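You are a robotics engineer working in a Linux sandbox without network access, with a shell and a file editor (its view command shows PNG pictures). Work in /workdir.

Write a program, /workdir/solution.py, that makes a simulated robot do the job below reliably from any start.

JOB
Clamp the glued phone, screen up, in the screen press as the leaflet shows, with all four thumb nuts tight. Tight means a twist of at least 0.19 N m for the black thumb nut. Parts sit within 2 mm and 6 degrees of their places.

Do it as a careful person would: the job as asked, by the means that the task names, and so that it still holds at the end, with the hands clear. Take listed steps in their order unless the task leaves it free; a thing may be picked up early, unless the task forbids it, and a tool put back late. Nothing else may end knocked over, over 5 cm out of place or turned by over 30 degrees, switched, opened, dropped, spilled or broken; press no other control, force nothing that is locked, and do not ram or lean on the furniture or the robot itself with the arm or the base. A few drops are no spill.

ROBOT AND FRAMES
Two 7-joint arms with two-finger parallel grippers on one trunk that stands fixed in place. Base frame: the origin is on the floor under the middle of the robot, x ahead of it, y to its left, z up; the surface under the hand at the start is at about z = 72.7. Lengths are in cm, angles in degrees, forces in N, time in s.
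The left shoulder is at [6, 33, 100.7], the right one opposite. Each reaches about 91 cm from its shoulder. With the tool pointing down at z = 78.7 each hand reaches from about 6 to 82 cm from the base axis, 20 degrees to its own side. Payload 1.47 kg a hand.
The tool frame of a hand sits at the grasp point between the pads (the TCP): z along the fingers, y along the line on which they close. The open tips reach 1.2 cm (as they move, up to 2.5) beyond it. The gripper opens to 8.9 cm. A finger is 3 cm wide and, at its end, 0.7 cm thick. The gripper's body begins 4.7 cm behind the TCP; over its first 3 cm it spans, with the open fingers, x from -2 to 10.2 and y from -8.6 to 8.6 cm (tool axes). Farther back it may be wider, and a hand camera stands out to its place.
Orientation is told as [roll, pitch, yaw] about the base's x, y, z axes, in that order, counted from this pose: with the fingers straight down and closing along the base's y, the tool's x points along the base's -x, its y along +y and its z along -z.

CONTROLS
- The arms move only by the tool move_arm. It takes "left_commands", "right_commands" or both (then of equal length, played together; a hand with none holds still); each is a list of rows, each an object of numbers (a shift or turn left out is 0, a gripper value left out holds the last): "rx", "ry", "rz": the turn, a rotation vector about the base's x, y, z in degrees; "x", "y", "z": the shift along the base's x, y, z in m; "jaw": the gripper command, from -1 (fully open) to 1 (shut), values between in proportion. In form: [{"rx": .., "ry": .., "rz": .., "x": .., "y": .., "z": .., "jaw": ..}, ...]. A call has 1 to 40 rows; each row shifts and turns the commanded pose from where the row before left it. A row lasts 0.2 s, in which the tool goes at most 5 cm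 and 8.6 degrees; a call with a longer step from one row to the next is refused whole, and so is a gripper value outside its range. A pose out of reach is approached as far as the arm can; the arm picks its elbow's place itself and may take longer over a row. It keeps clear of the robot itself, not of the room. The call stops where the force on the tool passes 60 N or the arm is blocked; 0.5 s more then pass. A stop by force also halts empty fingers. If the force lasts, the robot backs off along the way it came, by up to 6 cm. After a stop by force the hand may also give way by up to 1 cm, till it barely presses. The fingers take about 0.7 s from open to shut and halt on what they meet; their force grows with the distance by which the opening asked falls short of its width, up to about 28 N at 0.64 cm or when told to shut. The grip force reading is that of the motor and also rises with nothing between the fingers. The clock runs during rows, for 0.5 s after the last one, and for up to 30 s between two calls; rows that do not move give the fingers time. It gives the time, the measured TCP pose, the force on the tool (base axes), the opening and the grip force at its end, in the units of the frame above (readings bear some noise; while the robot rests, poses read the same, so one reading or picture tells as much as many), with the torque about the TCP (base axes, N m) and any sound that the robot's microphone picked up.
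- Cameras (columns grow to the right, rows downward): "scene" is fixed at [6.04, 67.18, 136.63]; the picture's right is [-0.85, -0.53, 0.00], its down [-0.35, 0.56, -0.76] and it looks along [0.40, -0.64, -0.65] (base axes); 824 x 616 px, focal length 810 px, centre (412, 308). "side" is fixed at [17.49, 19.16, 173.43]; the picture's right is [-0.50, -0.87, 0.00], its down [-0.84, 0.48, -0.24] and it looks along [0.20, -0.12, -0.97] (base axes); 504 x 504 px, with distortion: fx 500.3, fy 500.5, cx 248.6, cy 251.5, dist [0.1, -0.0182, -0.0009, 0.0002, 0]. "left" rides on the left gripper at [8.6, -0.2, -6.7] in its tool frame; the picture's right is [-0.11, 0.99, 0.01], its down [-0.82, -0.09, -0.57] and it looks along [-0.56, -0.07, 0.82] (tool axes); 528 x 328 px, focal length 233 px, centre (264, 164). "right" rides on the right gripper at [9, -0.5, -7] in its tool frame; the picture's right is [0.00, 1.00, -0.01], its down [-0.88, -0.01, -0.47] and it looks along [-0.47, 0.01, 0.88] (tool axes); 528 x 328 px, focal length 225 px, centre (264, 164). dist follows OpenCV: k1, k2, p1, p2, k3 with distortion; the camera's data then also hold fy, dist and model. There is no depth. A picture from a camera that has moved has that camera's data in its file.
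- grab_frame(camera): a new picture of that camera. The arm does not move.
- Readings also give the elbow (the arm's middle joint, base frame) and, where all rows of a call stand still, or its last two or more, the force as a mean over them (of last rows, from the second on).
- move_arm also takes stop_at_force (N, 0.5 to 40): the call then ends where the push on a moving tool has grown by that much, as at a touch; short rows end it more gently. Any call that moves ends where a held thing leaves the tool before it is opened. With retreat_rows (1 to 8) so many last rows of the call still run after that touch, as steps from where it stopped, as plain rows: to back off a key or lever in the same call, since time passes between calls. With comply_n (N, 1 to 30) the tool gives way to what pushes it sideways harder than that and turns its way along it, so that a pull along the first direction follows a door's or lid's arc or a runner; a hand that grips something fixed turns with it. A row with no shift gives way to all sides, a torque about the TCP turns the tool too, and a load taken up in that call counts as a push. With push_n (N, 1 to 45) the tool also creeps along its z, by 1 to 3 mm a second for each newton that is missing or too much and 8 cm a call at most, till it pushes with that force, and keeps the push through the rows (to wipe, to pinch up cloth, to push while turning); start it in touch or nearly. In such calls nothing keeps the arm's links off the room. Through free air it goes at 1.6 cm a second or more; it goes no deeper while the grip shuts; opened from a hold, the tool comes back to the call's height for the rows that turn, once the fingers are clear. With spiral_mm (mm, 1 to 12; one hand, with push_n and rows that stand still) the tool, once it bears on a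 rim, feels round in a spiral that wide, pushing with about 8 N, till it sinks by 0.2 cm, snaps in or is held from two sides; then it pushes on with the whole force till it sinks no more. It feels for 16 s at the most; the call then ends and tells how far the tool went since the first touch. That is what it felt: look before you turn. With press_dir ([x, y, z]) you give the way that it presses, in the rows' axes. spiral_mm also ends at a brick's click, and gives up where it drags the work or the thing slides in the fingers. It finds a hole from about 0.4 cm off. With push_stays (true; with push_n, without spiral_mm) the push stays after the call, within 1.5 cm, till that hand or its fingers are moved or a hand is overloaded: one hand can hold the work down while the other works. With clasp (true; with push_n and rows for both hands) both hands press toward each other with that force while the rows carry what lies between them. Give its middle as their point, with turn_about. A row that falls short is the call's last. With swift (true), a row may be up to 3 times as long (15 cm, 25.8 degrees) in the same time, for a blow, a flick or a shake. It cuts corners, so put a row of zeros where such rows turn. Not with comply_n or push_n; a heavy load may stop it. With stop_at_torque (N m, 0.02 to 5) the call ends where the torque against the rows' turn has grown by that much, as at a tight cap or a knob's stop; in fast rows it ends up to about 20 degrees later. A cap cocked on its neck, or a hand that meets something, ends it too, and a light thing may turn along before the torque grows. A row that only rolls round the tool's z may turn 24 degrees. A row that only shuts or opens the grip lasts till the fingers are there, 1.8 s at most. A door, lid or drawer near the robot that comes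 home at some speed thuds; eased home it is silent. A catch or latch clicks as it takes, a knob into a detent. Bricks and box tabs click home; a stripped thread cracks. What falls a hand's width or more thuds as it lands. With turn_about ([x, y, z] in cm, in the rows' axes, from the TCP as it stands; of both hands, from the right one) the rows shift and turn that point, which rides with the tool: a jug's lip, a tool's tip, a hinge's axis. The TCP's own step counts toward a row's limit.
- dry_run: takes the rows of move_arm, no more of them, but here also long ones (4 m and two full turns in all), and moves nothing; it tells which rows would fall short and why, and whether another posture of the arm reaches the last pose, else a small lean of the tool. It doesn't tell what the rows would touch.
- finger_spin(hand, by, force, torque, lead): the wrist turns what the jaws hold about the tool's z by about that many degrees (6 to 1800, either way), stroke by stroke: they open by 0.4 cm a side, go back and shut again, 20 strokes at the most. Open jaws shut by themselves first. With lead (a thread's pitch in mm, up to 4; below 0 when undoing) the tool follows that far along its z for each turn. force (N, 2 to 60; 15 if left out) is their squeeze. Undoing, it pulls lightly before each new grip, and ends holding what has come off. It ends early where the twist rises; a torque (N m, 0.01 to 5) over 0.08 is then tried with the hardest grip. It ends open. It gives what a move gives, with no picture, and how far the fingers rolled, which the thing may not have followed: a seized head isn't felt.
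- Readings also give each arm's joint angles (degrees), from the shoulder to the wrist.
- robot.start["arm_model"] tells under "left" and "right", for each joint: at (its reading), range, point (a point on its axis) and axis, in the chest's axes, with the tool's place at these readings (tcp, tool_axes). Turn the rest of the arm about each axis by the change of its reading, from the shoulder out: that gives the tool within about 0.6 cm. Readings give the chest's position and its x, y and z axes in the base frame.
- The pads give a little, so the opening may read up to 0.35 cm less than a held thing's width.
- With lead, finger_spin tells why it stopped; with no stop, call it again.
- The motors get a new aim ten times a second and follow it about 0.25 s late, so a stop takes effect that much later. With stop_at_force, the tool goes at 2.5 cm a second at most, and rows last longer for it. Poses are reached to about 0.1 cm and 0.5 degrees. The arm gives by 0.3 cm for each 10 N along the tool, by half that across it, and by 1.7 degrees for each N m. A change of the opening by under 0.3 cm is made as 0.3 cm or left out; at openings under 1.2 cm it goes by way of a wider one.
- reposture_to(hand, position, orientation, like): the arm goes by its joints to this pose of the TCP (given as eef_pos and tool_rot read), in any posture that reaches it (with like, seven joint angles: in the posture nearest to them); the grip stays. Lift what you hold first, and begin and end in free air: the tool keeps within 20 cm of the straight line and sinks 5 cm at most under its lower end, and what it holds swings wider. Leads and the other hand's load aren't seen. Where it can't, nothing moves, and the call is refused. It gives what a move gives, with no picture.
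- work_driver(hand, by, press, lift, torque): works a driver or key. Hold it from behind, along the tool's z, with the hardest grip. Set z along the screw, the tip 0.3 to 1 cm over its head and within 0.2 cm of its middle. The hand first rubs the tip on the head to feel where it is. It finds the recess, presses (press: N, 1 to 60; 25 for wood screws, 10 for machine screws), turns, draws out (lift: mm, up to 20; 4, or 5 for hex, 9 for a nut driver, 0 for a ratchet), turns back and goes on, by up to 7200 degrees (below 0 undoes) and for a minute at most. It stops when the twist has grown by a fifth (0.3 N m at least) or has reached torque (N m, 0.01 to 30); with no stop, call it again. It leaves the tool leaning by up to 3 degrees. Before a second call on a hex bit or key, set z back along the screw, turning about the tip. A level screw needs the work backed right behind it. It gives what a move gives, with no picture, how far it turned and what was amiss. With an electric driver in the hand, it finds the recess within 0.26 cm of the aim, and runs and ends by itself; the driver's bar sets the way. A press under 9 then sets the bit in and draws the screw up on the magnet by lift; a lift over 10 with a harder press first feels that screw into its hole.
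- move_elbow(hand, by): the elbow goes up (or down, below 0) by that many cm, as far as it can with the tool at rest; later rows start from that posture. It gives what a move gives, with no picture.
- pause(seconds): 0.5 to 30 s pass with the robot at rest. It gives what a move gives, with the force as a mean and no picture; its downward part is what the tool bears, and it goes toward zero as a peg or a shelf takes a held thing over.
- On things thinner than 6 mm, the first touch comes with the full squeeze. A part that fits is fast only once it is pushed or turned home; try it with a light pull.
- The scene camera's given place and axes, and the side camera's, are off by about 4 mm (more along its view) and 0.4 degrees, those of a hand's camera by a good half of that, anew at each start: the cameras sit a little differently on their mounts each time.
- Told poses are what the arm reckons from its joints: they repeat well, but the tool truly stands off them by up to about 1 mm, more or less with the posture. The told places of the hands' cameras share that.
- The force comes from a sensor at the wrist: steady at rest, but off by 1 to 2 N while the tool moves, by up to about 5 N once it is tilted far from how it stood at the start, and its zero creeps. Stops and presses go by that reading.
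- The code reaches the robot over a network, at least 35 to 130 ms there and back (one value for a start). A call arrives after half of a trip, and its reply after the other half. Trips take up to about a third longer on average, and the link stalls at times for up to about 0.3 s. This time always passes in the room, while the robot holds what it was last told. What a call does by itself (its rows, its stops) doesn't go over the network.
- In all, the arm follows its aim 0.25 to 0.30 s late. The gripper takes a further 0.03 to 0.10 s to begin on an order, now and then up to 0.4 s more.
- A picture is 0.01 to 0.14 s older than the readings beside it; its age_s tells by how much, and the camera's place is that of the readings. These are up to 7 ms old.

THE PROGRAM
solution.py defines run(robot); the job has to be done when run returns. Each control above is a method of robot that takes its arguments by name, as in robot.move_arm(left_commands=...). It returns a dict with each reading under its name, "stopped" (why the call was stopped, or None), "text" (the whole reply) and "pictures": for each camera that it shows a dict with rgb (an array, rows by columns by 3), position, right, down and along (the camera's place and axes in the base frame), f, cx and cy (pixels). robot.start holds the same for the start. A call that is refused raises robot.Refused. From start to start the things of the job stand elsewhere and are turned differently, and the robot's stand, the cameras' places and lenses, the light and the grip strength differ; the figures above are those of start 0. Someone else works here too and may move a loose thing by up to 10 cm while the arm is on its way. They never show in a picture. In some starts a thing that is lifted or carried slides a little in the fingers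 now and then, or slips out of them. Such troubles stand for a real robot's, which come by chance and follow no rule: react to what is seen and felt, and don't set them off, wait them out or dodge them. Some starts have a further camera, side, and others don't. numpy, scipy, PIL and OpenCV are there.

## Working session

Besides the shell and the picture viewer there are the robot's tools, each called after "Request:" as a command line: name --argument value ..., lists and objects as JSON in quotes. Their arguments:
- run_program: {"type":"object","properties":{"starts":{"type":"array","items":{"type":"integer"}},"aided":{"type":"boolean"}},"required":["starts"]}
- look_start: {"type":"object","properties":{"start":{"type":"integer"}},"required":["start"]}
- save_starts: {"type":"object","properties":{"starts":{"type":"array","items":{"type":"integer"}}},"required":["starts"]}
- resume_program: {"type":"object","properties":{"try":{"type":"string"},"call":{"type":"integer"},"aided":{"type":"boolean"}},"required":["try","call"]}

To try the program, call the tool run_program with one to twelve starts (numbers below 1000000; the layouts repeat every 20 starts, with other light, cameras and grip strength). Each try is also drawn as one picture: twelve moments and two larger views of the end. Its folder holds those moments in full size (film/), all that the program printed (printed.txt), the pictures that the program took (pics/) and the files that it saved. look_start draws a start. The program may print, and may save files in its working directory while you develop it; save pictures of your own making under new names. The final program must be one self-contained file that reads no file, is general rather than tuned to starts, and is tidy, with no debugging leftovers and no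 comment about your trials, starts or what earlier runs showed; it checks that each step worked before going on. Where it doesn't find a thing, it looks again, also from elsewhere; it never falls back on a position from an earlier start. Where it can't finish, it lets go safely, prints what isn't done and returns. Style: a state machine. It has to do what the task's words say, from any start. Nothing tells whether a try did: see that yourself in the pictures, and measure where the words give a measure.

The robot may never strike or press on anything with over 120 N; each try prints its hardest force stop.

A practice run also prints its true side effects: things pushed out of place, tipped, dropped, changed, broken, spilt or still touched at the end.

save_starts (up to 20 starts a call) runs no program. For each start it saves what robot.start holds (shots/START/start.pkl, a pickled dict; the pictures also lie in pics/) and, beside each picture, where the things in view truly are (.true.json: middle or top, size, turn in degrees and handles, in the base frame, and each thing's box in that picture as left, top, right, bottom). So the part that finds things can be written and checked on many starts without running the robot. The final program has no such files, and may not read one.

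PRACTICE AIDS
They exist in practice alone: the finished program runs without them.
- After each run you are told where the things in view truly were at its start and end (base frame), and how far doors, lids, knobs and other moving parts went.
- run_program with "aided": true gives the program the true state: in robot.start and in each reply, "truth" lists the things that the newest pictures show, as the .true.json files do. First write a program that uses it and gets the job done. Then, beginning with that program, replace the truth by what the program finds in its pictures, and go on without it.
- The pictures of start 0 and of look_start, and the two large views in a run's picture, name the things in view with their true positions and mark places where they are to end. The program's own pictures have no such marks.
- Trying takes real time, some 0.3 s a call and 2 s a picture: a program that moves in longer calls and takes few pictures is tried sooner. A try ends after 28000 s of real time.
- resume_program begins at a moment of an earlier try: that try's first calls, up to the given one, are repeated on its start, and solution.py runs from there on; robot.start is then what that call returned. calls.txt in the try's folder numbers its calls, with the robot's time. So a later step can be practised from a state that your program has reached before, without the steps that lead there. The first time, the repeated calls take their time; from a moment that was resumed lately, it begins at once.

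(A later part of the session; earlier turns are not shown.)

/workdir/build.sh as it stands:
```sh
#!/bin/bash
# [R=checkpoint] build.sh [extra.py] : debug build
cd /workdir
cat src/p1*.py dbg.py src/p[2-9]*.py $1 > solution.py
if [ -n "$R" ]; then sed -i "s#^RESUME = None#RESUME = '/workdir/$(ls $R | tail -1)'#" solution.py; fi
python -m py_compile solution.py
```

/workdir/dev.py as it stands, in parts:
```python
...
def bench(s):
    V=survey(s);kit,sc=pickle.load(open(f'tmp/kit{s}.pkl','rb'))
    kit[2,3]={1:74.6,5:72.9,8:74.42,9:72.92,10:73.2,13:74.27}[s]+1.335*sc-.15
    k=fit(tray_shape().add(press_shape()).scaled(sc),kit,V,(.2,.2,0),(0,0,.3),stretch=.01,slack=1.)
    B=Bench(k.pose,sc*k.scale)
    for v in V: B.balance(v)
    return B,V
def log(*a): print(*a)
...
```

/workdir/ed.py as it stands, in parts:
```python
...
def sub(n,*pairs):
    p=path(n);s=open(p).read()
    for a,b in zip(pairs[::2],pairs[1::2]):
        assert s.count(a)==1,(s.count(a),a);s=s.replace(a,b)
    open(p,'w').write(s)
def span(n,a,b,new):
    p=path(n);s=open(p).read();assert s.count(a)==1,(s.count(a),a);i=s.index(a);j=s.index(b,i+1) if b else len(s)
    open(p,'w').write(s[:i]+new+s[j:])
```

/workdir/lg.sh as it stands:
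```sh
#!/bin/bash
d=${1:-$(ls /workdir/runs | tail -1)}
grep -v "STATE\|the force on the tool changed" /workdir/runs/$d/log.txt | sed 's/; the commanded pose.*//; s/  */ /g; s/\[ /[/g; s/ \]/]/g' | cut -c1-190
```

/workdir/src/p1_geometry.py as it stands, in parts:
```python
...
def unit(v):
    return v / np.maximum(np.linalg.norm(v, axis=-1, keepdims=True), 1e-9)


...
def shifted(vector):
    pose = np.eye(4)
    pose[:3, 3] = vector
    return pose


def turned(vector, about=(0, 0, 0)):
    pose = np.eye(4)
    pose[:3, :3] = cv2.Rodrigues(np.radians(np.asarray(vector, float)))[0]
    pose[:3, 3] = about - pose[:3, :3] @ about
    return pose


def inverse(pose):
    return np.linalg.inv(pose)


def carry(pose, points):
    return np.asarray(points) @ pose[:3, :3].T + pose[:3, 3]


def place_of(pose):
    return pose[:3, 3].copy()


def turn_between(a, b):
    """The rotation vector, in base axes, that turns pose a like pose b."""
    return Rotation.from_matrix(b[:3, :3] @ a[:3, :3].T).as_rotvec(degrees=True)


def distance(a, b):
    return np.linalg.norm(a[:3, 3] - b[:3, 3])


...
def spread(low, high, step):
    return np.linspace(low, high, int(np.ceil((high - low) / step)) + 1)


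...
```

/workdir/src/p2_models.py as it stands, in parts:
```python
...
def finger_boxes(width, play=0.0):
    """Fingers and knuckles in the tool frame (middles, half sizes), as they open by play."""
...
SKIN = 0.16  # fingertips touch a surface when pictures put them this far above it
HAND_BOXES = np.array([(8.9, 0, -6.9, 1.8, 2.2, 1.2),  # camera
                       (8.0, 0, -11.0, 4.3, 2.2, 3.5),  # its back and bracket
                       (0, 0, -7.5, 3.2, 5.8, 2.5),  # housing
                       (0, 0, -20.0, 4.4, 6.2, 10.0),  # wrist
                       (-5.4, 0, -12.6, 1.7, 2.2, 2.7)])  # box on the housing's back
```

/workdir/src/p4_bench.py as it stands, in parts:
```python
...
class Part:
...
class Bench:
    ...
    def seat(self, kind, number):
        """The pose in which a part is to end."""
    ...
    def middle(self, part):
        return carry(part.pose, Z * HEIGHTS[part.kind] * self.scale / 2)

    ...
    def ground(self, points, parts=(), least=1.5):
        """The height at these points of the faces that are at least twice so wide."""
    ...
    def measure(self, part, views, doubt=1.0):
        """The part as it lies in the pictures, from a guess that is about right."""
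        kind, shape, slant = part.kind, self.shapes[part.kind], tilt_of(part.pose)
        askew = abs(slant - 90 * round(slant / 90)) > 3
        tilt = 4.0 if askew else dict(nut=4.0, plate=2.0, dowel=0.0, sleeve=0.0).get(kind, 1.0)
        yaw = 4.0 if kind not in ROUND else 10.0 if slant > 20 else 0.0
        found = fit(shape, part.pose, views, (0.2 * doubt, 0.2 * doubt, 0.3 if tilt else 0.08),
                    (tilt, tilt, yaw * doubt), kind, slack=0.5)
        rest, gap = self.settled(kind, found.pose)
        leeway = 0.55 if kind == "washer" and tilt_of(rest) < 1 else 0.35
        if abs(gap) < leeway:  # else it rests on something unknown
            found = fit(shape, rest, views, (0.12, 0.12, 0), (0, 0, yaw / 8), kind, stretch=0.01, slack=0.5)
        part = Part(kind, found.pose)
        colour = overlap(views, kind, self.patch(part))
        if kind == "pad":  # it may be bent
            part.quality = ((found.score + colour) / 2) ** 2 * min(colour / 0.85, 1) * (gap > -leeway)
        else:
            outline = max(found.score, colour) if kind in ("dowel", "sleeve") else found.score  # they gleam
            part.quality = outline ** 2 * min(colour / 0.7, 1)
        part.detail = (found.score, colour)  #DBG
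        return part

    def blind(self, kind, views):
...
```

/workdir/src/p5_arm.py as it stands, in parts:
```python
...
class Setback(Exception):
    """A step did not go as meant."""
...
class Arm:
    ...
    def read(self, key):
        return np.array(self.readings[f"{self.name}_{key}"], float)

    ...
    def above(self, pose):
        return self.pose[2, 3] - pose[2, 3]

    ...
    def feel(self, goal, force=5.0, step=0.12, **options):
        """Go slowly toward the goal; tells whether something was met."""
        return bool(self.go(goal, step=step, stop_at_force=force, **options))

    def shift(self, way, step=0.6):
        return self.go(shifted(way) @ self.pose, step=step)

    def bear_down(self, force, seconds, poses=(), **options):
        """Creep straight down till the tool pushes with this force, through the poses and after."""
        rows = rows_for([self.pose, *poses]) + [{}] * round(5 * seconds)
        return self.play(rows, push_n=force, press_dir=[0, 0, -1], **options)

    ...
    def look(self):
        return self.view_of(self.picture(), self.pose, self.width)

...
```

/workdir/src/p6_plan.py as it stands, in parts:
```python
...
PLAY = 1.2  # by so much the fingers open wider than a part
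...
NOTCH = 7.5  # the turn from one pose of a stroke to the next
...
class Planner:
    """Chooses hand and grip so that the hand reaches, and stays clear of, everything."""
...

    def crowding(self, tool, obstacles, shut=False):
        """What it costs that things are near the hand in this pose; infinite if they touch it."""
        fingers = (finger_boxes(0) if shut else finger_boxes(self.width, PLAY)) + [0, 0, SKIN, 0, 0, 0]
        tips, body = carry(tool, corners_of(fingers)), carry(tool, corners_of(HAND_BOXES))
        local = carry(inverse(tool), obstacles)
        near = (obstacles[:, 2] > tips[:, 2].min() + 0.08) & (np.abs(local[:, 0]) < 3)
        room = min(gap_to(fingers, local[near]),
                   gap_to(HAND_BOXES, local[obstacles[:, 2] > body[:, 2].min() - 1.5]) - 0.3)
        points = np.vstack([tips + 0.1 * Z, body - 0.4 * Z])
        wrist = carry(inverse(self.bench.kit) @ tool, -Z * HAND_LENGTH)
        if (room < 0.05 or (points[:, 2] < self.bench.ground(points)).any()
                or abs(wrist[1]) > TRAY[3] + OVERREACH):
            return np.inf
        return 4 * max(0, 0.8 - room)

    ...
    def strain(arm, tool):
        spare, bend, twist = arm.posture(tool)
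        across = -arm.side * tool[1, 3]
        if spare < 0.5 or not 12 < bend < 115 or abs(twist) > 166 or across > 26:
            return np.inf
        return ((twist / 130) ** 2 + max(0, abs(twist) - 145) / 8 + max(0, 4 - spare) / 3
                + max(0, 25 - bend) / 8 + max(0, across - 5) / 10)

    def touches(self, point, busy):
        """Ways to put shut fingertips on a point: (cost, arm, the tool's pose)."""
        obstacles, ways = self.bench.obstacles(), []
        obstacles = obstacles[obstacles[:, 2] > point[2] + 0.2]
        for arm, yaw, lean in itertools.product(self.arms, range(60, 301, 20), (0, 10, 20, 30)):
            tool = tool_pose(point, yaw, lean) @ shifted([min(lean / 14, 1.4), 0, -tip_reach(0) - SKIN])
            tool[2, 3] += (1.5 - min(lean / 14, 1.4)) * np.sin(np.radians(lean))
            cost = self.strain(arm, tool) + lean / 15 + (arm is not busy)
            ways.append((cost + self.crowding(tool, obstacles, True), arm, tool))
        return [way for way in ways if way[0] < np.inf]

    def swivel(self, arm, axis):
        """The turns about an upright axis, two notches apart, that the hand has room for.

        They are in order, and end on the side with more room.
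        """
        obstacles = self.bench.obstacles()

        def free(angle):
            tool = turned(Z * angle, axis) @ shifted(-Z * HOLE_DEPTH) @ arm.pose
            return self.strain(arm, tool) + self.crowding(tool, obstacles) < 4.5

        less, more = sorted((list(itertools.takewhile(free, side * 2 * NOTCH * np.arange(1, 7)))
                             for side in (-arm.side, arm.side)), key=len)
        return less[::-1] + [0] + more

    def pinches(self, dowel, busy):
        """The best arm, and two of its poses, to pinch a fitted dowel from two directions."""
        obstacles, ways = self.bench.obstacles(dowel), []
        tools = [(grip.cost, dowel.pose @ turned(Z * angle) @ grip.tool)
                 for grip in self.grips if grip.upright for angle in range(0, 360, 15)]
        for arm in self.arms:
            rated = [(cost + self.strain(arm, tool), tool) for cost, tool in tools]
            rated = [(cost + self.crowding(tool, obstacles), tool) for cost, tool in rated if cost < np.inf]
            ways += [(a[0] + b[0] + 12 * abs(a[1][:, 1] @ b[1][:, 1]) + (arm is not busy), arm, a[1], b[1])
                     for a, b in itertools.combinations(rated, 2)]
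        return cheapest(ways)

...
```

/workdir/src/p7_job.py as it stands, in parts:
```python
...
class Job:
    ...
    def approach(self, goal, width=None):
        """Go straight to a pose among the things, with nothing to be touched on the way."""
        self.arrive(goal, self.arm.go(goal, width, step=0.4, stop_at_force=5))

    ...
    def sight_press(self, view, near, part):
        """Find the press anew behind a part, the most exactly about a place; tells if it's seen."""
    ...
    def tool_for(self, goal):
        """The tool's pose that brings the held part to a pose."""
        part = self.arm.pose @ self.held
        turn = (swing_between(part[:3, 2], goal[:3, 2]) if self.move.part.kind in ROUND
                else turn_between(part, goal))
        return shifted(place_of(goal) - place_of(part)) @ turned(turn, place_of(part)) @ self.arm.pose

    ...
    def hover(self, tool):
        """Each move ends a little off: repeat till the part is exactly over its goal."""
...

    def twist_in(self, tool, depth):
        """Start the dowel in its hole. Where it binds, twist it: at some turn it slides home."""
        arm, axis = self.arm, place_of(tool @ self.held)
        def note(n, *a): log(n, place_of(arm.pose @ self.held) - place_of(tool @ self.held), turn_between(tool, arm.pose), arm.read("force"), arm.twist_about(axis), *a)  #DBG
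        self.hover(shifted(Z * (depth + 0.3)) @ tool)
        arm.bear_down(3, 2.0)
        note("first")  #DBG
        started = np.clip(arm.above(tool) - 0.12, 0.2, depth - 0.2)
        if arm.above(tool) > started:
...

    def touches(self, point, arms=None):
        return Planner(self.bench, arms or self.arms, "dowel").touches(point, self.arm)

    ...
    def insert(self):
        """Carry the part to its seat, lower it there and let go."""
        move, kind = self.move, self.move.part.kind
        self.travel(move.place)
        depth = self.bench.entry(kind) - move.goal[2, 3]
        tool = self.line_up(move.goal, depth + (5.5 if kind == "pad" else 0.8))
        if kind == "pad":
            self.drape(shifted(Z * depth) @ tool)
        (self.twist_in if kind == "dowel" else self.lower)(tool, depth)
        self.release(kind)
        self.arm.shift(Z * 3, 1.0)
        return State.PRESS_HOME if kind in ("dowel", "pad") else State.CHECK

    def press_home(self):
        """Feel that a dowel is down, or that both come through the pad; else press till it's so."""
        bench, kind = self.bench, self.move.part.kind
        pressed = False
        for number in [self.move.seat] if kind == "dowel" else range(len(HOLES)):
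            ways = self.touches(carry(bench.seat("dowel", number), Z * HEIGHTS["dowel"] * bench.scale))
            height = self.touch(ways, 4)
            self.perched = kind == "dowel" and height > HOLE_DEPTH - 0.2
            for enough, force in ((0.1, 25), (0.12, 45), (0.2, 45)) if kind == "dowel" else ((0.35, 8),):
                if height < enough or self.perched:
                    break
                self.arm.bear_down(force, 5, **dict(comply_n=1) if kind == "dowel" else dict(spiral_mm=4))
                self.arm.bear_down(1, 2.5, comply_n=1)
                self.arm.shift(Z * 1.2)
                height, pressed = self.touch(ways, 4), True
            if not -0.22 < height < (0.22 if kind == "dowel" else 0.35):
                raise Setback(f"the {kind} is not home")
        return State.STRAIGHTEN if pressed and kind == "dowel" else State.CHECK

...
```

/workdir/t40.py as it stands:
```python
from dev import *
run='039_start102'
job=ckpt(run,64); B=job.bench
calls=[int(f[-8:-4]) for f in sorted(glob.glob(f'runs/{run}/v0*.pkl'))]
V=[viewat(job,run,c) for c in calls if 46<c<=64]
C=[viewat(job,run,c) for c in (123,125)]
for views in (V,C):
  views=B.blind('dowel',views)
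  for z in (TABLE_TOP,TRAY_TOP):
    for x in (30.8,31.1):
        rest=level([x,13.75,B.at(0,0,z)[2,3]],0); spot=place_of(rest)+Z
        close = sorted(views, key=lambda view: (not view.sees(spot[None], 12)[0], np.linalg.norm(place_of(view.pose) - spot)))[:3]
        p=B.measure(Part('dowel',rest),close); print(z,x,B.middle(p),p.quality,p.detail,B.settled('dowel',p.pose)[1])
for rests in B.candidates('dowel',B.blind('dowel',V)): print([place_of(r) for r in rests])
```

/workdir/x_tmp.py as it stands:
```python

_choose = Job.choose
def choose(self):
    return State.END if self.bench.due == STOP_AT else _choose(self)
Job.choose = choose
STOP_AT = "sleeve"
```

```bash
cd /workdir && cat ed.py && cat > e42.py <<'E'
from ed import *
span(7,'    def twist_in(self, tool, depth):','    def touches(self, point, arms=None):','''    def sound(self, tool, depth):
        """Feel beside the hole how far the dowel sticks out; gives the tool's pose that seats it."""
        arm, goal = self.arm, tool @ self.held
        beside = shifted(1.5 * unit((place_of(self.bench.base) - place_of(goal)) * [1, 1, 0]) + Z * depth) @ tool
        self.approach(shifted(Z * 0.8) @ beside)
        if not arm.feel(shifted(-Z) @ beside, 3, 0.06):
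            raise Setback("the dowel met nothing")
        longer = arm.above(beside)
        log("sound", longer, arm.read("force"))  #DBG
        sight = carry(arm.pose, HAND_BOXES[0, :3]) - carry(arm.pose @ self.held, Z)
        way = sight / sight[2] if abs(longer) > 0.25 else Z  # pictures miss only what lies along this
        self.held = inverse(arm.pose) @ shifted(-way * longer) @ arm.pose @ self.held
        arm.shift(Z * 0.4)
        return self.tool_for(goal)

    def work_in(self, tool, depth):
        """Start the dowel in its hole, and bring it as far down as the fingers can."""
        arm, tool = self.arm, self.sound(tool, depth)
        def note(n, *a): log(n, place_of(arm.pose @ self.held) - place_of(tool @ self.held) - Z * depth, turn_between(tool, arm.pose), arm.read("force"), *a)  #DBG
        self.hover(shifted(Z * (depth + 0.3)) @ tool)
        arm.bear_down(3, 2.0)
        note("first", depth)  #DBG
        for search in ({}, dict(spiral_mm=6 if self.setbacks else 3)):
            arm.bear_down(9, 0.6 if search else 2.0, **search)
            note("spiral" if search else "entry")  #DBG
            self.twist(tool, depth)
            if arm.above(tool) < depth - 0.2:
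                return
        raise Setback("the dowel did not find its hole")

    def twist(self, tool, depth):
        """Turn a dowel that binds, under a light push: at some turn it slides home."""
        arm, axis = self.arm, place_of(self.arm.pose @ self.held)
        planner = Planner(self.bench, self.arms, "dowel")
        angles = planner.swivel(arm, shifted(-Z * arm.above(self.move.place)) @ arm.pose, axis)
        angle = 0
        for aim in angles:
            if arm.above(tool) < 0.12:
                break
            shares = spread(0, 1, NOTCH / abs(aim - angle))[1:]
            arm.bear_down(7, 1.0, [turned(Z * (aim - angle) * share, axis) @ arm.pose for share in shares])
            angle = aim
            log("turn", place_of(arm.pose @ self.held) - place_of(tool @ self.held) - Z * depth, turn_between(tool, arm.pose), arm.read("force"), aim, len(angles))  #DBG

''')
span(6,'    def swivel(self, arm, axis):','    def pinches(self, dowel, busy):','''    def swivel(self, arm, tool, axis):
        """Turns about an upright axis that the hand has room for, over a quarter turn at most."""
        obstacles = self.bench.obstacles()

        def free(angle):
            pose = turned(Z * angle, axis) @ tool
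            return self.strain(arm, pose) + self.crowding(pose, obstacles, self.width) < 4.5

        less, more = sorted((list(itertools.takewhile(free, side * 2 * NOTCH * np.arange(1, 7)))
                             for side in (-arm.side, arm.side)), key=len)
        return (more + less)[:6]

''')
sub(6,'''    def crowding(self, tool, obstacles, shut=False):
        """What it costs that things are near the hand in this pose; infinite if they touch it."""
        fingers = (finger_boxes(0) if shut else finger_boxes(self.width, PLAY)) + [0, 0, SKIN, 0, 0, 0]
''','''    def crowding(self, tool, obstacles, width=None):
        """What it costs that things are near the hand in this pose; infinite if they touch it.

        The fingers stay at the width that is given, else they open round the part.
        """
        fingers = finger_boxes(self.width, PLAY) if width is None else finger_boxes(width)
        fingers[:, 2] += SKIN
''','self.crowding(tool, obstacles, True)','self.crowding(tool, obstacles, 0)',
'obstacles = obstacles[obstacles[:, 2] > point[2] + 0.2]','''beside = np.linalg.norm((obstacles - point)[:, :2], axis=1) > 1.0
        obstacles = obstacles[beside & (obstacles[:, 2] > point[2] + 0.2)]''')
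sub(7,'(self.twist_in if kind == "dowel" else self.lower)(tool, depth)','(self.work_in if kind == "dowel" else self.lower)(tool, depth)',
'''        pressed = False
        for number in [self.move.seat]''','''        pressed = False
        if kind == "dowel" and distance(self.arm.pose, seat := bench.seat(kind, self.move.seat)) < 10:
            self.sight_press(self.look(), seat, Part(kind, seat))  # it may have been dragged
        for number in [self.move.seat]''')
sub(4,'''        if kind == "pad":  # it may be bent
            part.quality = ((found.score + colour) / 2) ** 2 * min(colour / 0.85, 1) * (gap > -leeway)
        else:
            outline = max(found.score, colour) if kind in ("dowel", "sleeve") else found.score  # they gleam
            part.quality = outline ** 2 * min(colour / 0.7, 1)
''','''        if kind == "pad":  # it may be bent
            part.quality = ((found.score + colour) / 2) ** 2 * min(colour / 0.85, 1) * (gap > -leeway)
        else:
            outline = max(found.score, colour) if kind in ("dowel", "sleeve") else found.score  # they gleam
            part.quality = outline ** 2 * min(colour / 0.7, 1)
        if max(gap, part.pose[2, 3] - self.ground(self.middle(part)[None])[0]) < -leeway:
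            part.quality *= 0.6  # it would be sunk in the tray
''')
E
python e42.py && grep -n "def spread" -A4 src/p1_geometry.py && python t40.py | head -8 && sed -i 's/STOP_AT = "sleeve"/STOP_AT = "mould"/' x_tmp.py && ./build.sh x_tmp.py; for s in 100 101 102 103 104 106 117 109 114 105 108; do echo "== $s"; ./lg.sh 039_start$s | awk '/MOVE pad/,0' | grep -E "pad end|entry|spiral|sunk|touch|SETBACK|check" | cut -c1-130; done
```

```text
import glob
def path(n): return glob.glob(f'/workdir/src/p{n}*.py')[0]
def sub(n,*pairs):
    p=path(n);s=open(p).read()
    for a,b in zip(pairs[::2],pairs[1::2]):
        assert s.count(a)==1,(s.count(a),a);s=s.replace(a,b)
    open(p,'w').write(s)
def span(n,a,b,new):
    p=path(n);s=open(p).read();assert s.count(a)==1,(s.count(a),a);i=s.index(a);j=s.index(b,i+1) if b else len(s)
    open(p,'w').write(s[:i]+new+s[j:])
98:def spread(low, high, step):
99-    return np.linspace(low, high, int(np.ceil((high - low) / step)) + 1)
100-
101-
102-def lattice(*axes):
-2.09 30.8 [31.06 13.83 74.14] 0.43152479251971393 (np.float64(0.8988072960259105), np.float64(0.6231884042918154)) -0.7254926599280225
-2.09 31.1 [31.08 13.84 74.15] 0.4344683982786407 (np.float64(0.9116178544903224), np.float64(0.6099290765722717)) -0.716640675737068
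-1.335 30.8 [31.16 13.73 74.86] 0.5996342558407365 (np.float64(0.7780199244846956), np.float64(0.6934306552471273)) 0.0
-1.335 31.1 [31.16 13.74 74.86] 0.6079834021836229 (np.float64(0.7835272484436432), np.float64(0.6932367133013606)) 0.0
-2.09 30.8 [30.84 13.87 74.18] 0.802665094322977 (np.float64(0.8959157852850774), np.float64(0.8226600971713299)) -0.6828082900085093
-2.09 31.1 [30.86 13.86 74.2 ] 0.7984162739350243 (np.float64(0.8935414226184617), np.float64(0.8243021332934284)) -0.6614368803396928
-1.335 30.8 [31.2  13.65 74.86] 0.879304067112372 (np.float64(0.9377121451236365), np.float64(0.8030534338884681)) 0.0
-1.335 31.1 [31.2  13.65 74.86] 0.8766070529333541 (np.float64(0.9362729585614198), np.float64(0.8030534338884681)) 0.0
== 100
[224] pad end [-0.13 -0.01 0.49] [0. 8.39 0.02] 0.844
[227] pad end [-0.12 -0.02 0.53] [-0. 7.48 -0.03] 0.814
[241] entry [-0.03 -0.06 0.14] [0.2 -0.3 -0.1] depth 0.479 [-1.4 0.5 4.5] 464.5
[247] touch left [0.05 0.04 0.09] -220.0 0.0
[251] touch left [-0.02 -0.05 0.12] -220.0 0.0
[254] check pad [-0.02 0.02 0.] [0.93 0.64 0.24] 0.912 494.0
== 101
[325] pad end [-0.08 -0.02 0.52] [-0. 14.36 -0.12] 0.987
[328] pad end [-0.11 -0.03 0.5] [0. 15.28 -0.14] 0.978
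[342] entry [0.04 -0.03 0.14] [0.2 0.08 -0.35] depth 0.491 [-0.7 0.9 4.] 585.1
[350] touch right [0.11 0.07 0.01] -160.0 20.0
[354] touch right [0.01 -0.01 0.13] -160.0 0.0
[357] check pad [0.08 0.07 0.] [-0.46 0.72 -0.06] 0.792 623.6
== 102
[223] pad end [-0.18 0.02 0.48] [-0. 11.16 0.11] 0.858
[226] pad end [-0.18 0.05 0.5] [-0. 10.61 0.06] 0.882
[236] entry [0.06 -0.02 0.22] [-0. -0.3 0.19] depth 0.475 [1. 0.7 3.1] 493.8
[242] touch left [0.02 0.02 0.1] -200.0 0.0
[246] touch left [-0.02 -0.07 0.09] -220.0 0.0
[249] check pad [0.04 0.01 0.] [-0.19 0.33 0.08] 0.907 522.1
== 103
[195] pad end [-0.05 -0.01 0.32] [0. 9.57 0.08] 0.938
[198] pad end [-0.05 -0.01 0.35] [0. 9.27 0.16] 0.89
[212] entry [0.02 -0.05 0.12] [-0.17 -0.15 -0.06] depth 0.492 [-1.1 1.1 3.5] 383.5
[218] touch left [0.04 0.07 0.01] -220.0 10.0
[222] touch left [-0.01 -0.06 0.12] -220.0 0.0
[225] check pad [0.06 0.05 0.] [1.13 1.16 0.58] 0.876 414.6
== 104
[225] pad end [-0.27 0.04 0.4] [0. 14.58 0.04] 0.937
[228] pad end [-0.28 0. 0.37] [0. 14.16 0.12] 0.821
[235] entry [0.04 -0.03 0.05] [-0.15 0.38 -0.16] depth 0.491 [-1.9 0.8 3.6] 455.7
[241] touch left [0.07 -0.09 0.02] -200.0 20.0
[245] touch left [0.06 -0.02 0.11] -220.0 0.0
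[248] check pad [0.07 -0.07 0.] [-0.94 -0.52 0.6] 0.887 485.4
== 106
[299] pad end [-0.23 -0.04 0.31] [-0. 10.78 0.24] 0.782
[302] pad end [-0.26 0. 0.17] [0. 15.7 0.09] 0.856
[316] entry [0.07 -0.03 0.16] [0.1 -0.1 -0.09] depth 0.492 [1. -0.5 2.7] 589.5
[325] touch right [0.02 -0.01 0.12] -160.0 0.0
[329] touch right [0.07 -0.04 0.11] -160.0 0.0
[332] check pad [0.06 -0.01 0.] [-1.37 0.76 -0.08] 0.92 629.8
== 117
[241] pad end [-0.21 -0.07 0.28] [0. 12.25 -0.08] 0.96
[244] pad end [-0.15 -0.03 0.25] [0. 12.23 -0.03] 0.985
[254] entry [0.02 -0.06 0.09] [0.01 0.1 -0.08] depth 0.496 [-0.4 -0.4 2.8] 503.2
[261] touch left [-0.02 -0.03 0.11] -220.0 0.0
[265] touch left [0.08 -0. 0.09] -220.0 0.0
[268] check pad [0.06 -0.02 0.] [0.73 0.4 0.13] 0.894 533.8
== 109
[208] pad end [-0.15 -0.03 0.26] [0. 12.4 -0.17] 0.931
[211] pad end [-0.15 -0.03 0.3] [-0. 12.49 -0.15] 0.924
[218] entry [0. -0.02 0.16] [-0.2 -0.03 -0.23] depth 0.46 [-0.9 0.6 3.7] 455.4
[224] touch left [-0.01 0.05 0.1] -220.0 0.0
[228] touch left [0.07 0.01 0.09] -220.0 0.0
[231] check pad [-0.05 -0.04 0.] [-0.64 0.43 0.43] 0.938 485.1
== 114
[233] pad end [-0.15 -0.03 0.25] [0. 12.03 -0.14] 1.0
[236] pad end [-0.16 -0.05 0.26] [-0. 12.15 -0.1] 0.979
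[244] entry [0.07 -0.04 0.09] [0.07 -0.12 -0.04] depth 0.464 [1.6 0.1 3.2] 470.2
[250] touch left [0.04 -0.03 0.03] -200.0 10.0
[254] touch left [0.05 0.04 0.11] -220.0 0.0
[257] check pad [0.13 -0.05 0.] [0.67 0.67 0.28] 0.902 500.1
== 105
[354] pad end [-0.14 0.03 0.72] [0. 11.65 0.08] 0.989
[357] pad end [-0.07 0.04 0.72] [0. 9.13 0.07] 0.968
[364] entry [0. -0.04 0.11] [0.04 -0.22 -0.13] depth 0.468 [-0.4 0.4 3.4] 757.3
[372] touch right [0.14 0.06 0.06] -160.0 0.0
[376] touch right [-0.01 0.12 0.1] -160.0 0.0
[379] check pad [0.03 -0.02 0.] [-0.17 0.64 0.12] 0.961 794.3
== 108
[231] pad end [-0.06 -0.05 0.62] [0. 11.67 -0.01] 0.984
[234] pad end [-0.08 -0.04 0.59] [0. 11.9 -0.03] 0.996
[245] entry [-0. -0. 0.11] [-0.01 -0.1 0.21] depth 0.465 [-0.7 0. 2.6] 461.9
[251] touch right [-0.03 0.03 0.12] -160.0 0.0
[255] touch right [0.02 0.01 0.09] -160.0 0.0
[258] check pad [0.12 0.02 0.] [-1.61 0.87 0.26] 0.911 490.4
```

Request:
run_program --starts '[100,102,104,106,117,109,114,119]'

```text
start 100: the program ran to its end; ended at 269 s after 139 calls; force stops 0; side effects: sp dowel1 is still touched; picture: runs/040_start100/film.png
truly, at the start (base frame, cm): brass dowel middle [40.8, 18.8, 74.8], turned 30.0 degrees; brass dowel middle [33.8, -16.8, 74.8], turned -158.0 degrees; blue mould middle [52.1, 14.2, 74.7], turned -86.0 degrees; glued phone middle [51.9, 22.1, 74.7], turned 90.0 degrees; foam pad middle [51.0, 30.6, 74.6], turned -90.0 degrees; clear pressure plate middle [54.9, -14.6, 75.7], turned 90.0 degrees; red stop sleeve middle [31.2, 4.5, 73.7], turned 5.0 degrees; white washer middle [41.9, -9.9, 74.5], turned 89.0 degrees; red stop sleeve middle [35.5, 20.7, 74.4], turned -158.0 degrees; white washer middle [41.9, -15.8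, 74.5], turned 88.0 degrees; red stop sleeve middle [34.4, 37.0, 73.7], turned -9.0 degrees; white washer middle [41.8, -21.8, 74.5], turned -89.0 degrees; red stop sleeve middle [33.8, 28.3, 74.4], turned -11.0 degrees; white washer middle [41.8, -27.9, 74.5], turned -99.0 degrees; black thumb nut middle [33.8, -11.4, 74.2], turned -125.0 degrees; black thumb nut middle [46.8, -27.5, 74.2], turned 166.0 degrees
truly, at the end (base frame, cm): brass dowel middle [42.8, 0.6, 75.3], turned 41.0 degrees; brass dowel middle [56.8, 0.5, 75.3], turned -131.0 degrees; blue mould middle [52.1, 14.2, 74.7], turned -86.0 degrees; glued phone middle [51.9, 22.1, 74.7], turned 90.0 degrees; foam pad middle [51.0, 30.6, 74.6], turned -90.0 degrees; clear pressure plate middle [54.9, -14.6, 75.7], turned 90.0 degrees; red stop sleeve middle [31.2, 4.5, 73.7], turned 5.0 degrees; white washer middle [41.9, -9.9, 74.5], turned 89.0 degrees; red stop sleeve middle [35.5, 20.7, 74.4], turned -158.0 degrees; white washer middle [41.9, -15.8, 74.5], turned 88.0 degrees; red stop sleeve middle [34.4, 37.0, 73.7], turned -9.0 degrees; white washer middle [41.8, -21.8, 74.5], turned -89.0 degrees; red stop sleeve middle [33.8, 28.3, 74.4], turned -11.0 degrees; white washer middle [41.8, -27.9, 74.5], turned -99.0 degrees; black thumb nut middle [33.8, -11.4, 74.2], turned -125.0 degrees; black thumb nut middle [46.8, -27.5, 74.2], turned 166.0 degrees

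start 102: the program ran to its end; ended at 243 s after 120 calls; force stops 0; side effects: none; picture: runs/040_start102/film.png
truly, at the start (base frame, cm): brass dowel middle [42.9, 41.3, 74.2], turned 165.0 degrees; brass dowel middle [31.1, 13.6, 75.0], turned 164.0 degrees; blue mould middle [48.1, 18.9, 74.8], turned 96.0 degrees; glued phone middle [48.7, 27.3, 74.8], turned 94.0 degrees; foam pad middle [48.8, 35.5, 74.7], turned -91.0 degrees; clear pressure plate middle [49.4, -11.3, 75.9], turned -13.0 degrees; red stop sleeve middle [28.9, 9.5, 73.8], turned 91.0 degrees; white washer middle [39.6, -4.6, 74.6], turned 90.0 degrees; red stop sleeve middle [36.3, 42.1, 73.8], turned 4.0 degrees; white washer middle [39.5, -10.6, 74.6], turned -77.0 degrees; red stop sleeve middle [60.7, 24.5, 73.8], turned -124.0 degrees; white washer middle [39.5, -16.6, 74.6], turned -91.0 degrees; red stop sleeve middle [29.8, 26.8, 73.8], turned -50.0 degrees; white washer middle [39.4, -22.5, 74.6], turned 98.0 degrees; black thumb nut middle [37.4, 16.8, 74.4], turned 61.0 degrees; black thumb nut middle [31.0, -26.2, 74.4], turned -178.0 degrees
truly, at the end (base frame, cm): brass dowel middle [40.6, 5.7, 75.4], turned 126.0 degrees; brass dowel middle [54.4, 5.5, 75.4], turned 134.0 degrees; blue mould middle [48.1, 18.9, 74.8], turned 96.0 degrees; glued phone middle [48.7, 27.3, 74.8], turned 94.0 degrees; foam pad middle [48.8, 35.5, 74.7], turned -91.0 degrees; clear pressure plate middle [49.4, -11.3, 75.9], turned -13.0 degrees; red stop sleeve middle [28.9, 9.5, 73.8], turned 91.0 degrees; white washer middle [39.6, -4.6, 74.6], turned 90.0 degrees; red stop sleeve middle [36.3, 42.1, 73.8], turned 4.0 degrees; white washer middle [39.5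, -10.6, 74.6], turned -77.0 degrees; red stop sleeve middle [60.7, 24.5, 73.8], turned -124.0 degrees; white washer middle [39.5, -16.6, 74.6], turned -91.0 degrees; red stop sleeve middle [29.8, 26.8, 73.8], turned -50.0 degrees; white washer middle [39.4, -22.5, 74.6], turned 98.0 degrees; black thumb nut middle [37.4, 16.8, 74.4], turned 61.0 degrees; black thumb nut middle [31.0, -26.2, 74.4], turned -178.0 degrees

start 104: the program ran to its end; ended at 264 s after 133 calls; force stops 0; side effects: sp dowel1 is still touched; picture: runs/040_start104/film.png
truly, at the start (base frame, cm): brass dowel middle [49.6, 29.7, 74.4], turned -69.0 degrees; brass dowel middle [67.5, -29.1, 74.4], turned -76.0 degrees; blue mould middle [64.9, 12.8, 74.2], turned -87.0 degrees; glued phone middle [67.1, 21.8, 74.2], turned 110.0 degrees; foam pad middle [63.6, 31.3, 74.1], turned -83.0 degrees; clear pressure plate middle [72.5, -16.4, 75.3], turned 16.0 degrees; red stop sleeve middle [77.2, 12.2, 74.0], turned -143.0 degrees; white washer middle [60.1, -10.9, 74.0], turned 76.0 degrees; red stop sleeve middle [50.3, 1.0, 74.0], turned -168.0 degrees; white washer middle [60.8, -17.1, 74.0], turned -86.0 degrees; red stop sleeve middle [47.5, 5.0, 73.2], turned -125.0 degrees; white washer middle [61.6, -23.1, 74.0], turned -80.0 degrees; red stop sleeve middle [47.7, 12.9, 74.0], turned -60.0 degrees; white washer middle [62.4, -29.2, 74.0], turned 88.0 degrees; black thumb nut middle [51.1, -4.0, 73.8], turned 83.0 degrees; black thumb nut middle [54.4, -33.4, 73.8], turned 86.0 degrees
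truly, at the end (base frame, cm): brass dowel middle [59.5, -0.2, 74.9], turned -113.0 degrees; brass dowel middle [73.7, 1.6, 74.9], turned -33.0 degrees; blue mould middle [64.9, 12.8, 74.2], turned -87.0 degrees; glued phone middle [67.1, 21.8, 74.2], turned 110.0 degrees; foam pad middle [63.6, 31.3, 74.1], turned -83.0 degrees; clear pressure plate middle [72.5, -16.4, 75.3], turned 16.0 degrees; red stop sleeve middle [77.2, 12.2, 74.0], turned -143.0 degrees; white washer middle [60.1, -10.9, 74.0], turned 76.0 degrees; red stop sleeve middle [50.3, 1.0, 74.0], turned -168.0 degrees; white washer middle [60.8, -17.1, 74.0], turned -86.0 degrees; red stop sleeve middle [47.5, 5.0, 73.2], turned -125.0 degrees; white washer middle [61.6, -23.1, 74.0], turned -80.0 degrees; red stop sleeve middle [47.7, 12.9, 74.0], turned -60.0 degrees; white washer middle [62.4, -29.2, 74.0], turned 88.0 degrees; black thumb nut middle [51.1, -4.0, 73.8], turned 83.0 degrees; black thumb nut middle [54.4, -33.4, 73.8], turned 86.0 degrees

start 106: the program ran to its end; ended at 276 s after 134 calls; force stops 0; side effects: sp dowel0 is still touched; picture: runs/040_start106/film.png
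truly, at the start (base frame, cm): brass dowel middle [42.3, 10.3, 75.2], turned 64.0 degrees; brass dowel middle [56.9, -35.7, 75.2], turned -67.0 degrees; blue mould middle [60.1, 3.3, 75.1], turned 89.0 degrees; glued phone middle [60.1, 12.5, 75.1], turned 88.0 degrees; foam pad middle [59.7, 20.3, 75.0], turned -92.0 degrees; clear pressure plate middle [60.5, -25.6, 76.2], turned 89.0 degrees; red stop sleeve middle [40.4, 20.2, 74.1], turned 15.0 degrees; white washer middle [49.4, -21.0, 74.9], turned 96.0 degrees; red stop sleeve middle [69.1, -13.3, 74.8], turned 52.0 degrees; white washer middle [49.2, -27.2, 74.9], turned -92.0 degrees; red stop sleeve middle [44.3, 0.7, 74.8], turned 166.0 degrees; white washer middle [49.1, -33.2, 74.9], turned -108.0 degrees; red stop sleeve middle [49.4, 24.3, 74.8], turned -115.0 degrees; white washer middle [48.9, -39.4, 74.9], turned 77.0 degrees; black thumb nut middle [40.8, -15.9, 74.6], turned 147.0 degrees; black thumb nut middle [41.3, -24.1, 74.6], turned 60.0 degrees
truly, at the end (base frame, cm): brass dowel middle [64.9, -10.7, 75.7], turned 48.0 degrees; brass dowel middle [50.6, -10.3, 75.7], turned -39.0 degrees; blue mould middle [60.1, 3.3, 75.1], turned 89.0 degrees; glued phone middle [60.1, 12.5, 75.1], turned 88.0 degrees; foam pad middle [59.7, 20.3, 75.0], turned -92.0 degrees; clear pressure plate middle [60.5, -25.6, 76.2], turned 89.0 degrees; red stop sleeve middle [40.4, 20.2, 74.1], turned 15.0 degrees; white washer middle [49.4, -21.0, 74.9], turned 96.0 degrees; red stop sleeve middle [69.1, -13.2, 74.8], turned 52.0 degrees; white washer middle [49.2, -27.2, 74.9], turned -92.0 degrees; red stop sleeve middle [44.3, 0.7, 74.8], turned 166.0 degrees; white washer middle [49.1, -33.2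, 74.9], turned -108.0 degrees; red stop sleeve middle [49.4, 24.3, 74.8], turned -115.0 degrees; white washer middle [48.9, -39.4, 74.9], turned 77.0 degrees; black thumb nut middle [40.8, -15.9, 74.6], turned 147.0 degrees; black thumb nut middle [41.3, -24.1, 74.6], turned 60.0 degrees

start 117: the program ran to its end; ended at 314 s after 149 calls; force stops 0; side effects: sp dowel0 is still touched; picture: runs/040_start117/film.png
truly, at the start (base frame, cm): brass dowel middle [37.8, -19.6, 75.5], turned 146.0 degrees; brass dowel middle [50.4, 18.5, 75.5], turned 29.0 degrees; blue mould middle [59.4, 10.2, 75.4], turned 87.0 degrees; glued phone middle [59.2, 18.1, 75.4], turned -97.0 degrees; foam pad middle [59.9, 28.4, 75.3], turned -96.0 degrees; clear pressure plate middle [58.7, -17.7, 76.5], turned 83.0 degrees; red stop sleeve middle [41.7, 1.4, 75.1], turned 6.0 degrees; white washer middle [46.5, -12.2, 75.2], turned -78.0 degrees; red stop sleeve middle [39.3, 4.6, 75.1], turned -108.0 degrees; white washer middle [45.8, -18.4, 75.2], turned -118.0 degrees; red stop sleeve middle [48.9, 12.5, 75.1], turned -146.0 degrees; white washer middle [45.1, -24.6, 75.2], turned -92.0 degrees; red stop sleeve middle [48.8, 24.0, 75.1], turned -109.0 degrees; white washer middle [44.5, -30.7, 75.2], turned 92.0 degrees; black thumb nut middle [39.5, 20.5, 74.3], turned -33.0 degrees; black thumb nut middle [41.9, -34.3, 74.9], turned 141.0 degrees
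truly, at the end (base frame, cm): brass dowel middle [62.8, -3.1, 76.0], turned 25.0 degrees; brass dowel middle [48.5, -1.6, 76.0], turned 28.0 degrees; blue mould middle [59.4, 10.2, 75.4], turned 87.0 degrees; glued phone middle [59.2, 18.1, 75.4], turned -97.0 degrees; foam pad middle [59.9, 28.4, 75.3], turned -96.0 degrees; clear pressure plate middle [58.7, -17.7, 76.5], turned 83.0 degrees; red stop sleeve middle [41.7, 1.4, 75.1], turned 6.0 degrees; white washer middle [46.5, -12.2, 75.2], turned -78.0 degrees; red stop sleeve middle [39.3, 4.6, 75.1], turned -108.0 degrees; white washer middle [45.8, -18.4, 75.2], turned -118.0 degrees; red stop sleeve middle [48.9, 12.5, 75.1], turned -146.0 degrees; white washer middle [45.1, -24.6, 75.2], turned -92.0 degrees; red stop sleeve middle [48.8, 24.0, 75.1], turned -109.0 degrees; white washer middle [44.5, -30.7, 75.2], turned 92.0 degrees; black thumb nut middle [39.5, 20.5, 74.3], turned -33.0 degrees; black thumb nut middle [41.9, -34.3, 74.9], turned 141.0 degrees

start 109: the program ran to its end; ended at 271 s after 132 calls; force stops 0; side effects: sp dowel0 is still touched; picture: runs/040_start109/film.png
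truly, at the start (base frame, cm): brass dowel middle [38.3, -15.1, 74.2], turned -18.0 degrees; brass dowel middle [31.9, 6.7, 73.4], turned -29.0 degrees; blue mould middle [51.2, 10.2, 74.0], turned 102.0 degrees; glued phone middle [51.4, 18.6, 74.0], turned 104.0 degrees; foam pad middle [48.3, 25.9, 73.9], turned -80.0 degrees; clear pressure plate middle [57.8, -17.9, 75.1], turned 25.0 degrees; red stop sleeve middle [61.2, 22.1, 72.9], turned 100.0 degrees; white washer middle [46.8, -14.0, 73.8], turned -65.0 degrees; red stop sleeve middle [62.3, 14.1, 73.1], turned 29.0 degrees; white washer middle [47.8, -19.7, 73.8], turned 97.0 degrees; red stop sleeve middle [41.7, 14.1, 73.8], turned 100.0 degrees; white washer middle [48.9, -25.4, 73.8], turned -65.0 degrees; red stop sleeve middle [32.8, 1.4, 73.1], turned -117.0 degrees; white washer middle [49.9, -31.0, 73.8], turned 108.0 degrees; black thumb nut middle [42.6, -29.1, 73.6], turned -70.0 degrees; black thumb nut middle [56.0, -32.8, 73.6], turned -98.0 degrees
truly, at the end (base frame, cm): brass dowel middle [59.1, -1.5, 74.6], turned -31.0 degrees; brass dowel middle [45.9, -3.9, 74.6], turned -34.0 degrees; blue mould middle [51.2, 10.2, 74.0], turned 102.0 degrees; glued phone middle [51.4, 18.6, 74.0], turned 104.0 degrees; foam pad middle [48.3, 26.0, 73.9], turned -80.0 degrees; clear pressure plate middle [57.8, -17.9, 75.1], turned 25.0 degrees; red stop sleeve middle [61.2, 22.1, 72.9], turned 100.0 degrees; white washer middle [46.8, -14.0, 73.8], turned -65.0 degrees; red stop sleeve middle [62.3, 14.1, 73.1], turned 29.0 degrees; white washer middle [47.9, -19.6, 73.8], turned 97.0 degrees; red stop sleeve middle [41.7, 14.1, 73.8], turned 100.0 degrees; white washer middle [48.9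, -25.4, 73.8], turned -65.0 degrees; red stop sleeve middle [32.8, 1.4, 73.1], turned -117.0 degrees; white washer middle [49.9, -31.0, 73.8], turned 108.0 degrees; black thumb nut middle [42.6, -29.1, 73.6], turned -70.0 degrees; black thumb nut middle [56.0, -32.8, 73.6], turned -98.0 degrees

start 114: the program ran to its end; ended at 278 s after 142 calls; force stops 0; side effects: sp dowel0 is still touched; picture: runs/040_start114/film.png
truly, at the start (base frame, cm): brass dowel middle [53.9, 25.7, 75.5], turned -17.0 degrees; brass dowel middle [52.0, 12.7, 75.5], turned -84.0 degrees; blue mould middle [68.0, 12.1, 75.4], turned 76.0 degrees; glued phone middle [72.0, 20.4, 75.4], turned -96.0 degrees; foam pad middle [71.9, 28.6, 75.3], turned -104.0 degrees; clear pressure plate middle [62.9, -19.7, 76.4], turned 55.0 degrees; red stop sleeve middle [47.3, 10.6, 74.4], turned -38.0 degrees; white washer middle [54.4, -7.6, 75.2], turned -108.0 degrees; red stop sleeve middle [60.8, 20.8, 75.2], turned 167.0 degrees; white washer middle [53.1, -13.3, 75.2], turned -89.0 degrees; red stop sleeve middle [56.9, 14.0, 75.2], turned 71.0 degrees; white washer middle [51.7, -18.9, 75.2], turned 57.0 degrees; red stop sleeve middle [57.7, 27.7, 75.2], turned -66.0 degrees; white washer middle [50.4, -24.6, 75.2], turned -108.0 degrees; black thumb nut middle [49.2, -10.5, 75.0], turned 46.0 degrees; black thumb nut middle [47.4, 4.7, 74.3], turned 136.0 degrees
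truly, at the end (base frame, cm): brass dowel middle [70.8, -1.2, 76.0], turned 28.0 degrees; brass dowel middle [57.6, 2.0, 76.0], turned -66.0 degrees; blue mould middle [68.0, 12.1, 75.4], turned 76.0 degrees; glued phone middle [72.0, 20.4, 75.4], turned -96.0 degrees; foam pad middle [71.9, 28.5, 75.3], turned -104.0 degrees; clear pressure plate middle [62.9, -19.7, 76.4], turned 55.0 degrees; red stop sleeve middle [47.3, 10.6, 74.4], turned -38.0 degrees; white washer middle [54.5, -7.6, 75.2], turned -108.0 degrees; red stop sleeve middle [60.8, 20.8, 75.2], turned 167.0 degrees; white washer middle [53.2, -13.4, 75.2], turned -89.0 degrees; red stop sleeve middle [56.9, 14.0, 75.2], turned 71.0 degrees; white washer middle [51.7, -18.9, 75.2], turned 57.0 degrees; red stop sleeve middle [57.7, 27.7, 75.2], turned -66.0 degrees; white washer middle [50.4, -24.6, 75.2], turned -108.0 degrees; black thumb nut middle [49.2, -10.5, 75.0], turned 46.0 degrees; black thumb nut middle [47.4, 4.7, 74.3], turned 136.0 degrees

start 119: the program ran to its end; ended at 284 s after 146 calls; force stops 0; side effects: sp dowel0 is still touched; picture: runs/040_start119/film.png
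truly, at the start (base frame, cm): brass dowel middle [57.9, -16.2, 74.1], turned -137.0 degrees; brass dowel middle [52.7, -29.3, 73.3], turned -30.0 degrees; blue mould middle [69.3, 2.6, 73.9], turned -69.0 degrees; glued phone middle [66.3, 9.7, 73.9], turned 105.0 degrees; foam pad middle [65.7, 18.6, 73.8], turned -82.0 degrees; clear pressure plate middle [73.6, -36.6, 74.6], turned -165.0 degrees; red stop sleeve middle [53.4, -7.7, 73.7], turned 91.0 degrees; white washer middle [62.7, -22.1, 73.7], turned -88.0 degrees; red stop sleeve middle [47.7, 8.4, 73.0], turned -154.0 degrees; white washer middle [63.5, -27.9, 73.7], turned 103.0 degrees; red stop sleeve middle [51.5, 1.2, 73.7], turned 14.0 degrees; white washer middle [64.4, -33.7, 73.7], turned 85.0 degrees; red stop sleeve middle [53.5, 19.0, 73.7], turned 156.0 degrees; white washer middle [65.3, -39.6, 73.7], turned -98.0 degrees; black thumb nut middle [50.3, -13.0, 72.8], turned 179.0 degrees; black thumb nut middle [56.1, -11.6, 73.5], turned -70.0 degrees
truly, at the end (base frame, cm): brass dowel middle [75.8, -9.8, 74.6], turned -123.0 degrees; brass dowel middle [62.2, -11.7, 74.6], turned -33.0 degrees; blue mould middle [69.3, 2.6, 73.9], turned -69.0 degrees; glued phone middle [66.3, 9.7, 73.9], turned 105.0 degrees; foam pad middle [65.7, 18.6, 73.8], turned -82.0 degrees; clear pressure plate middle [73.6, -36.6, 74.6], turned -165.0 degrees; red stop sleeve middle [53.4, -7.7, 73.7], turned 91.0 degrees; white washer middle [62.8, -22.0, 73.7], turned -88.0 degrees; red stop sleeve middle [47.7, 8.4, 73.0], turned -154.0 degrees; white washer middle [63.5, -27.9, 73.7], turned 103.0 degrees; red stop sleeve middle [51.5, 1.3, 73.7], turned 14.0 degrees; white washer middle [64.4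, -33.7, 73.7], turned 85.0 degrees; red stop sleeve middle [53.6, 19.0, 73.7], turned 156.0 degrees; white washer middle [65.3, -39.6, 73.7], turned -98.0 degrees; black thumb nut middle [50.3, -13.0, 72.8], turned 179.0 degrees; black thumb nut middle [56.1, -11.6, 73.5], turned -70.0 degrees
```

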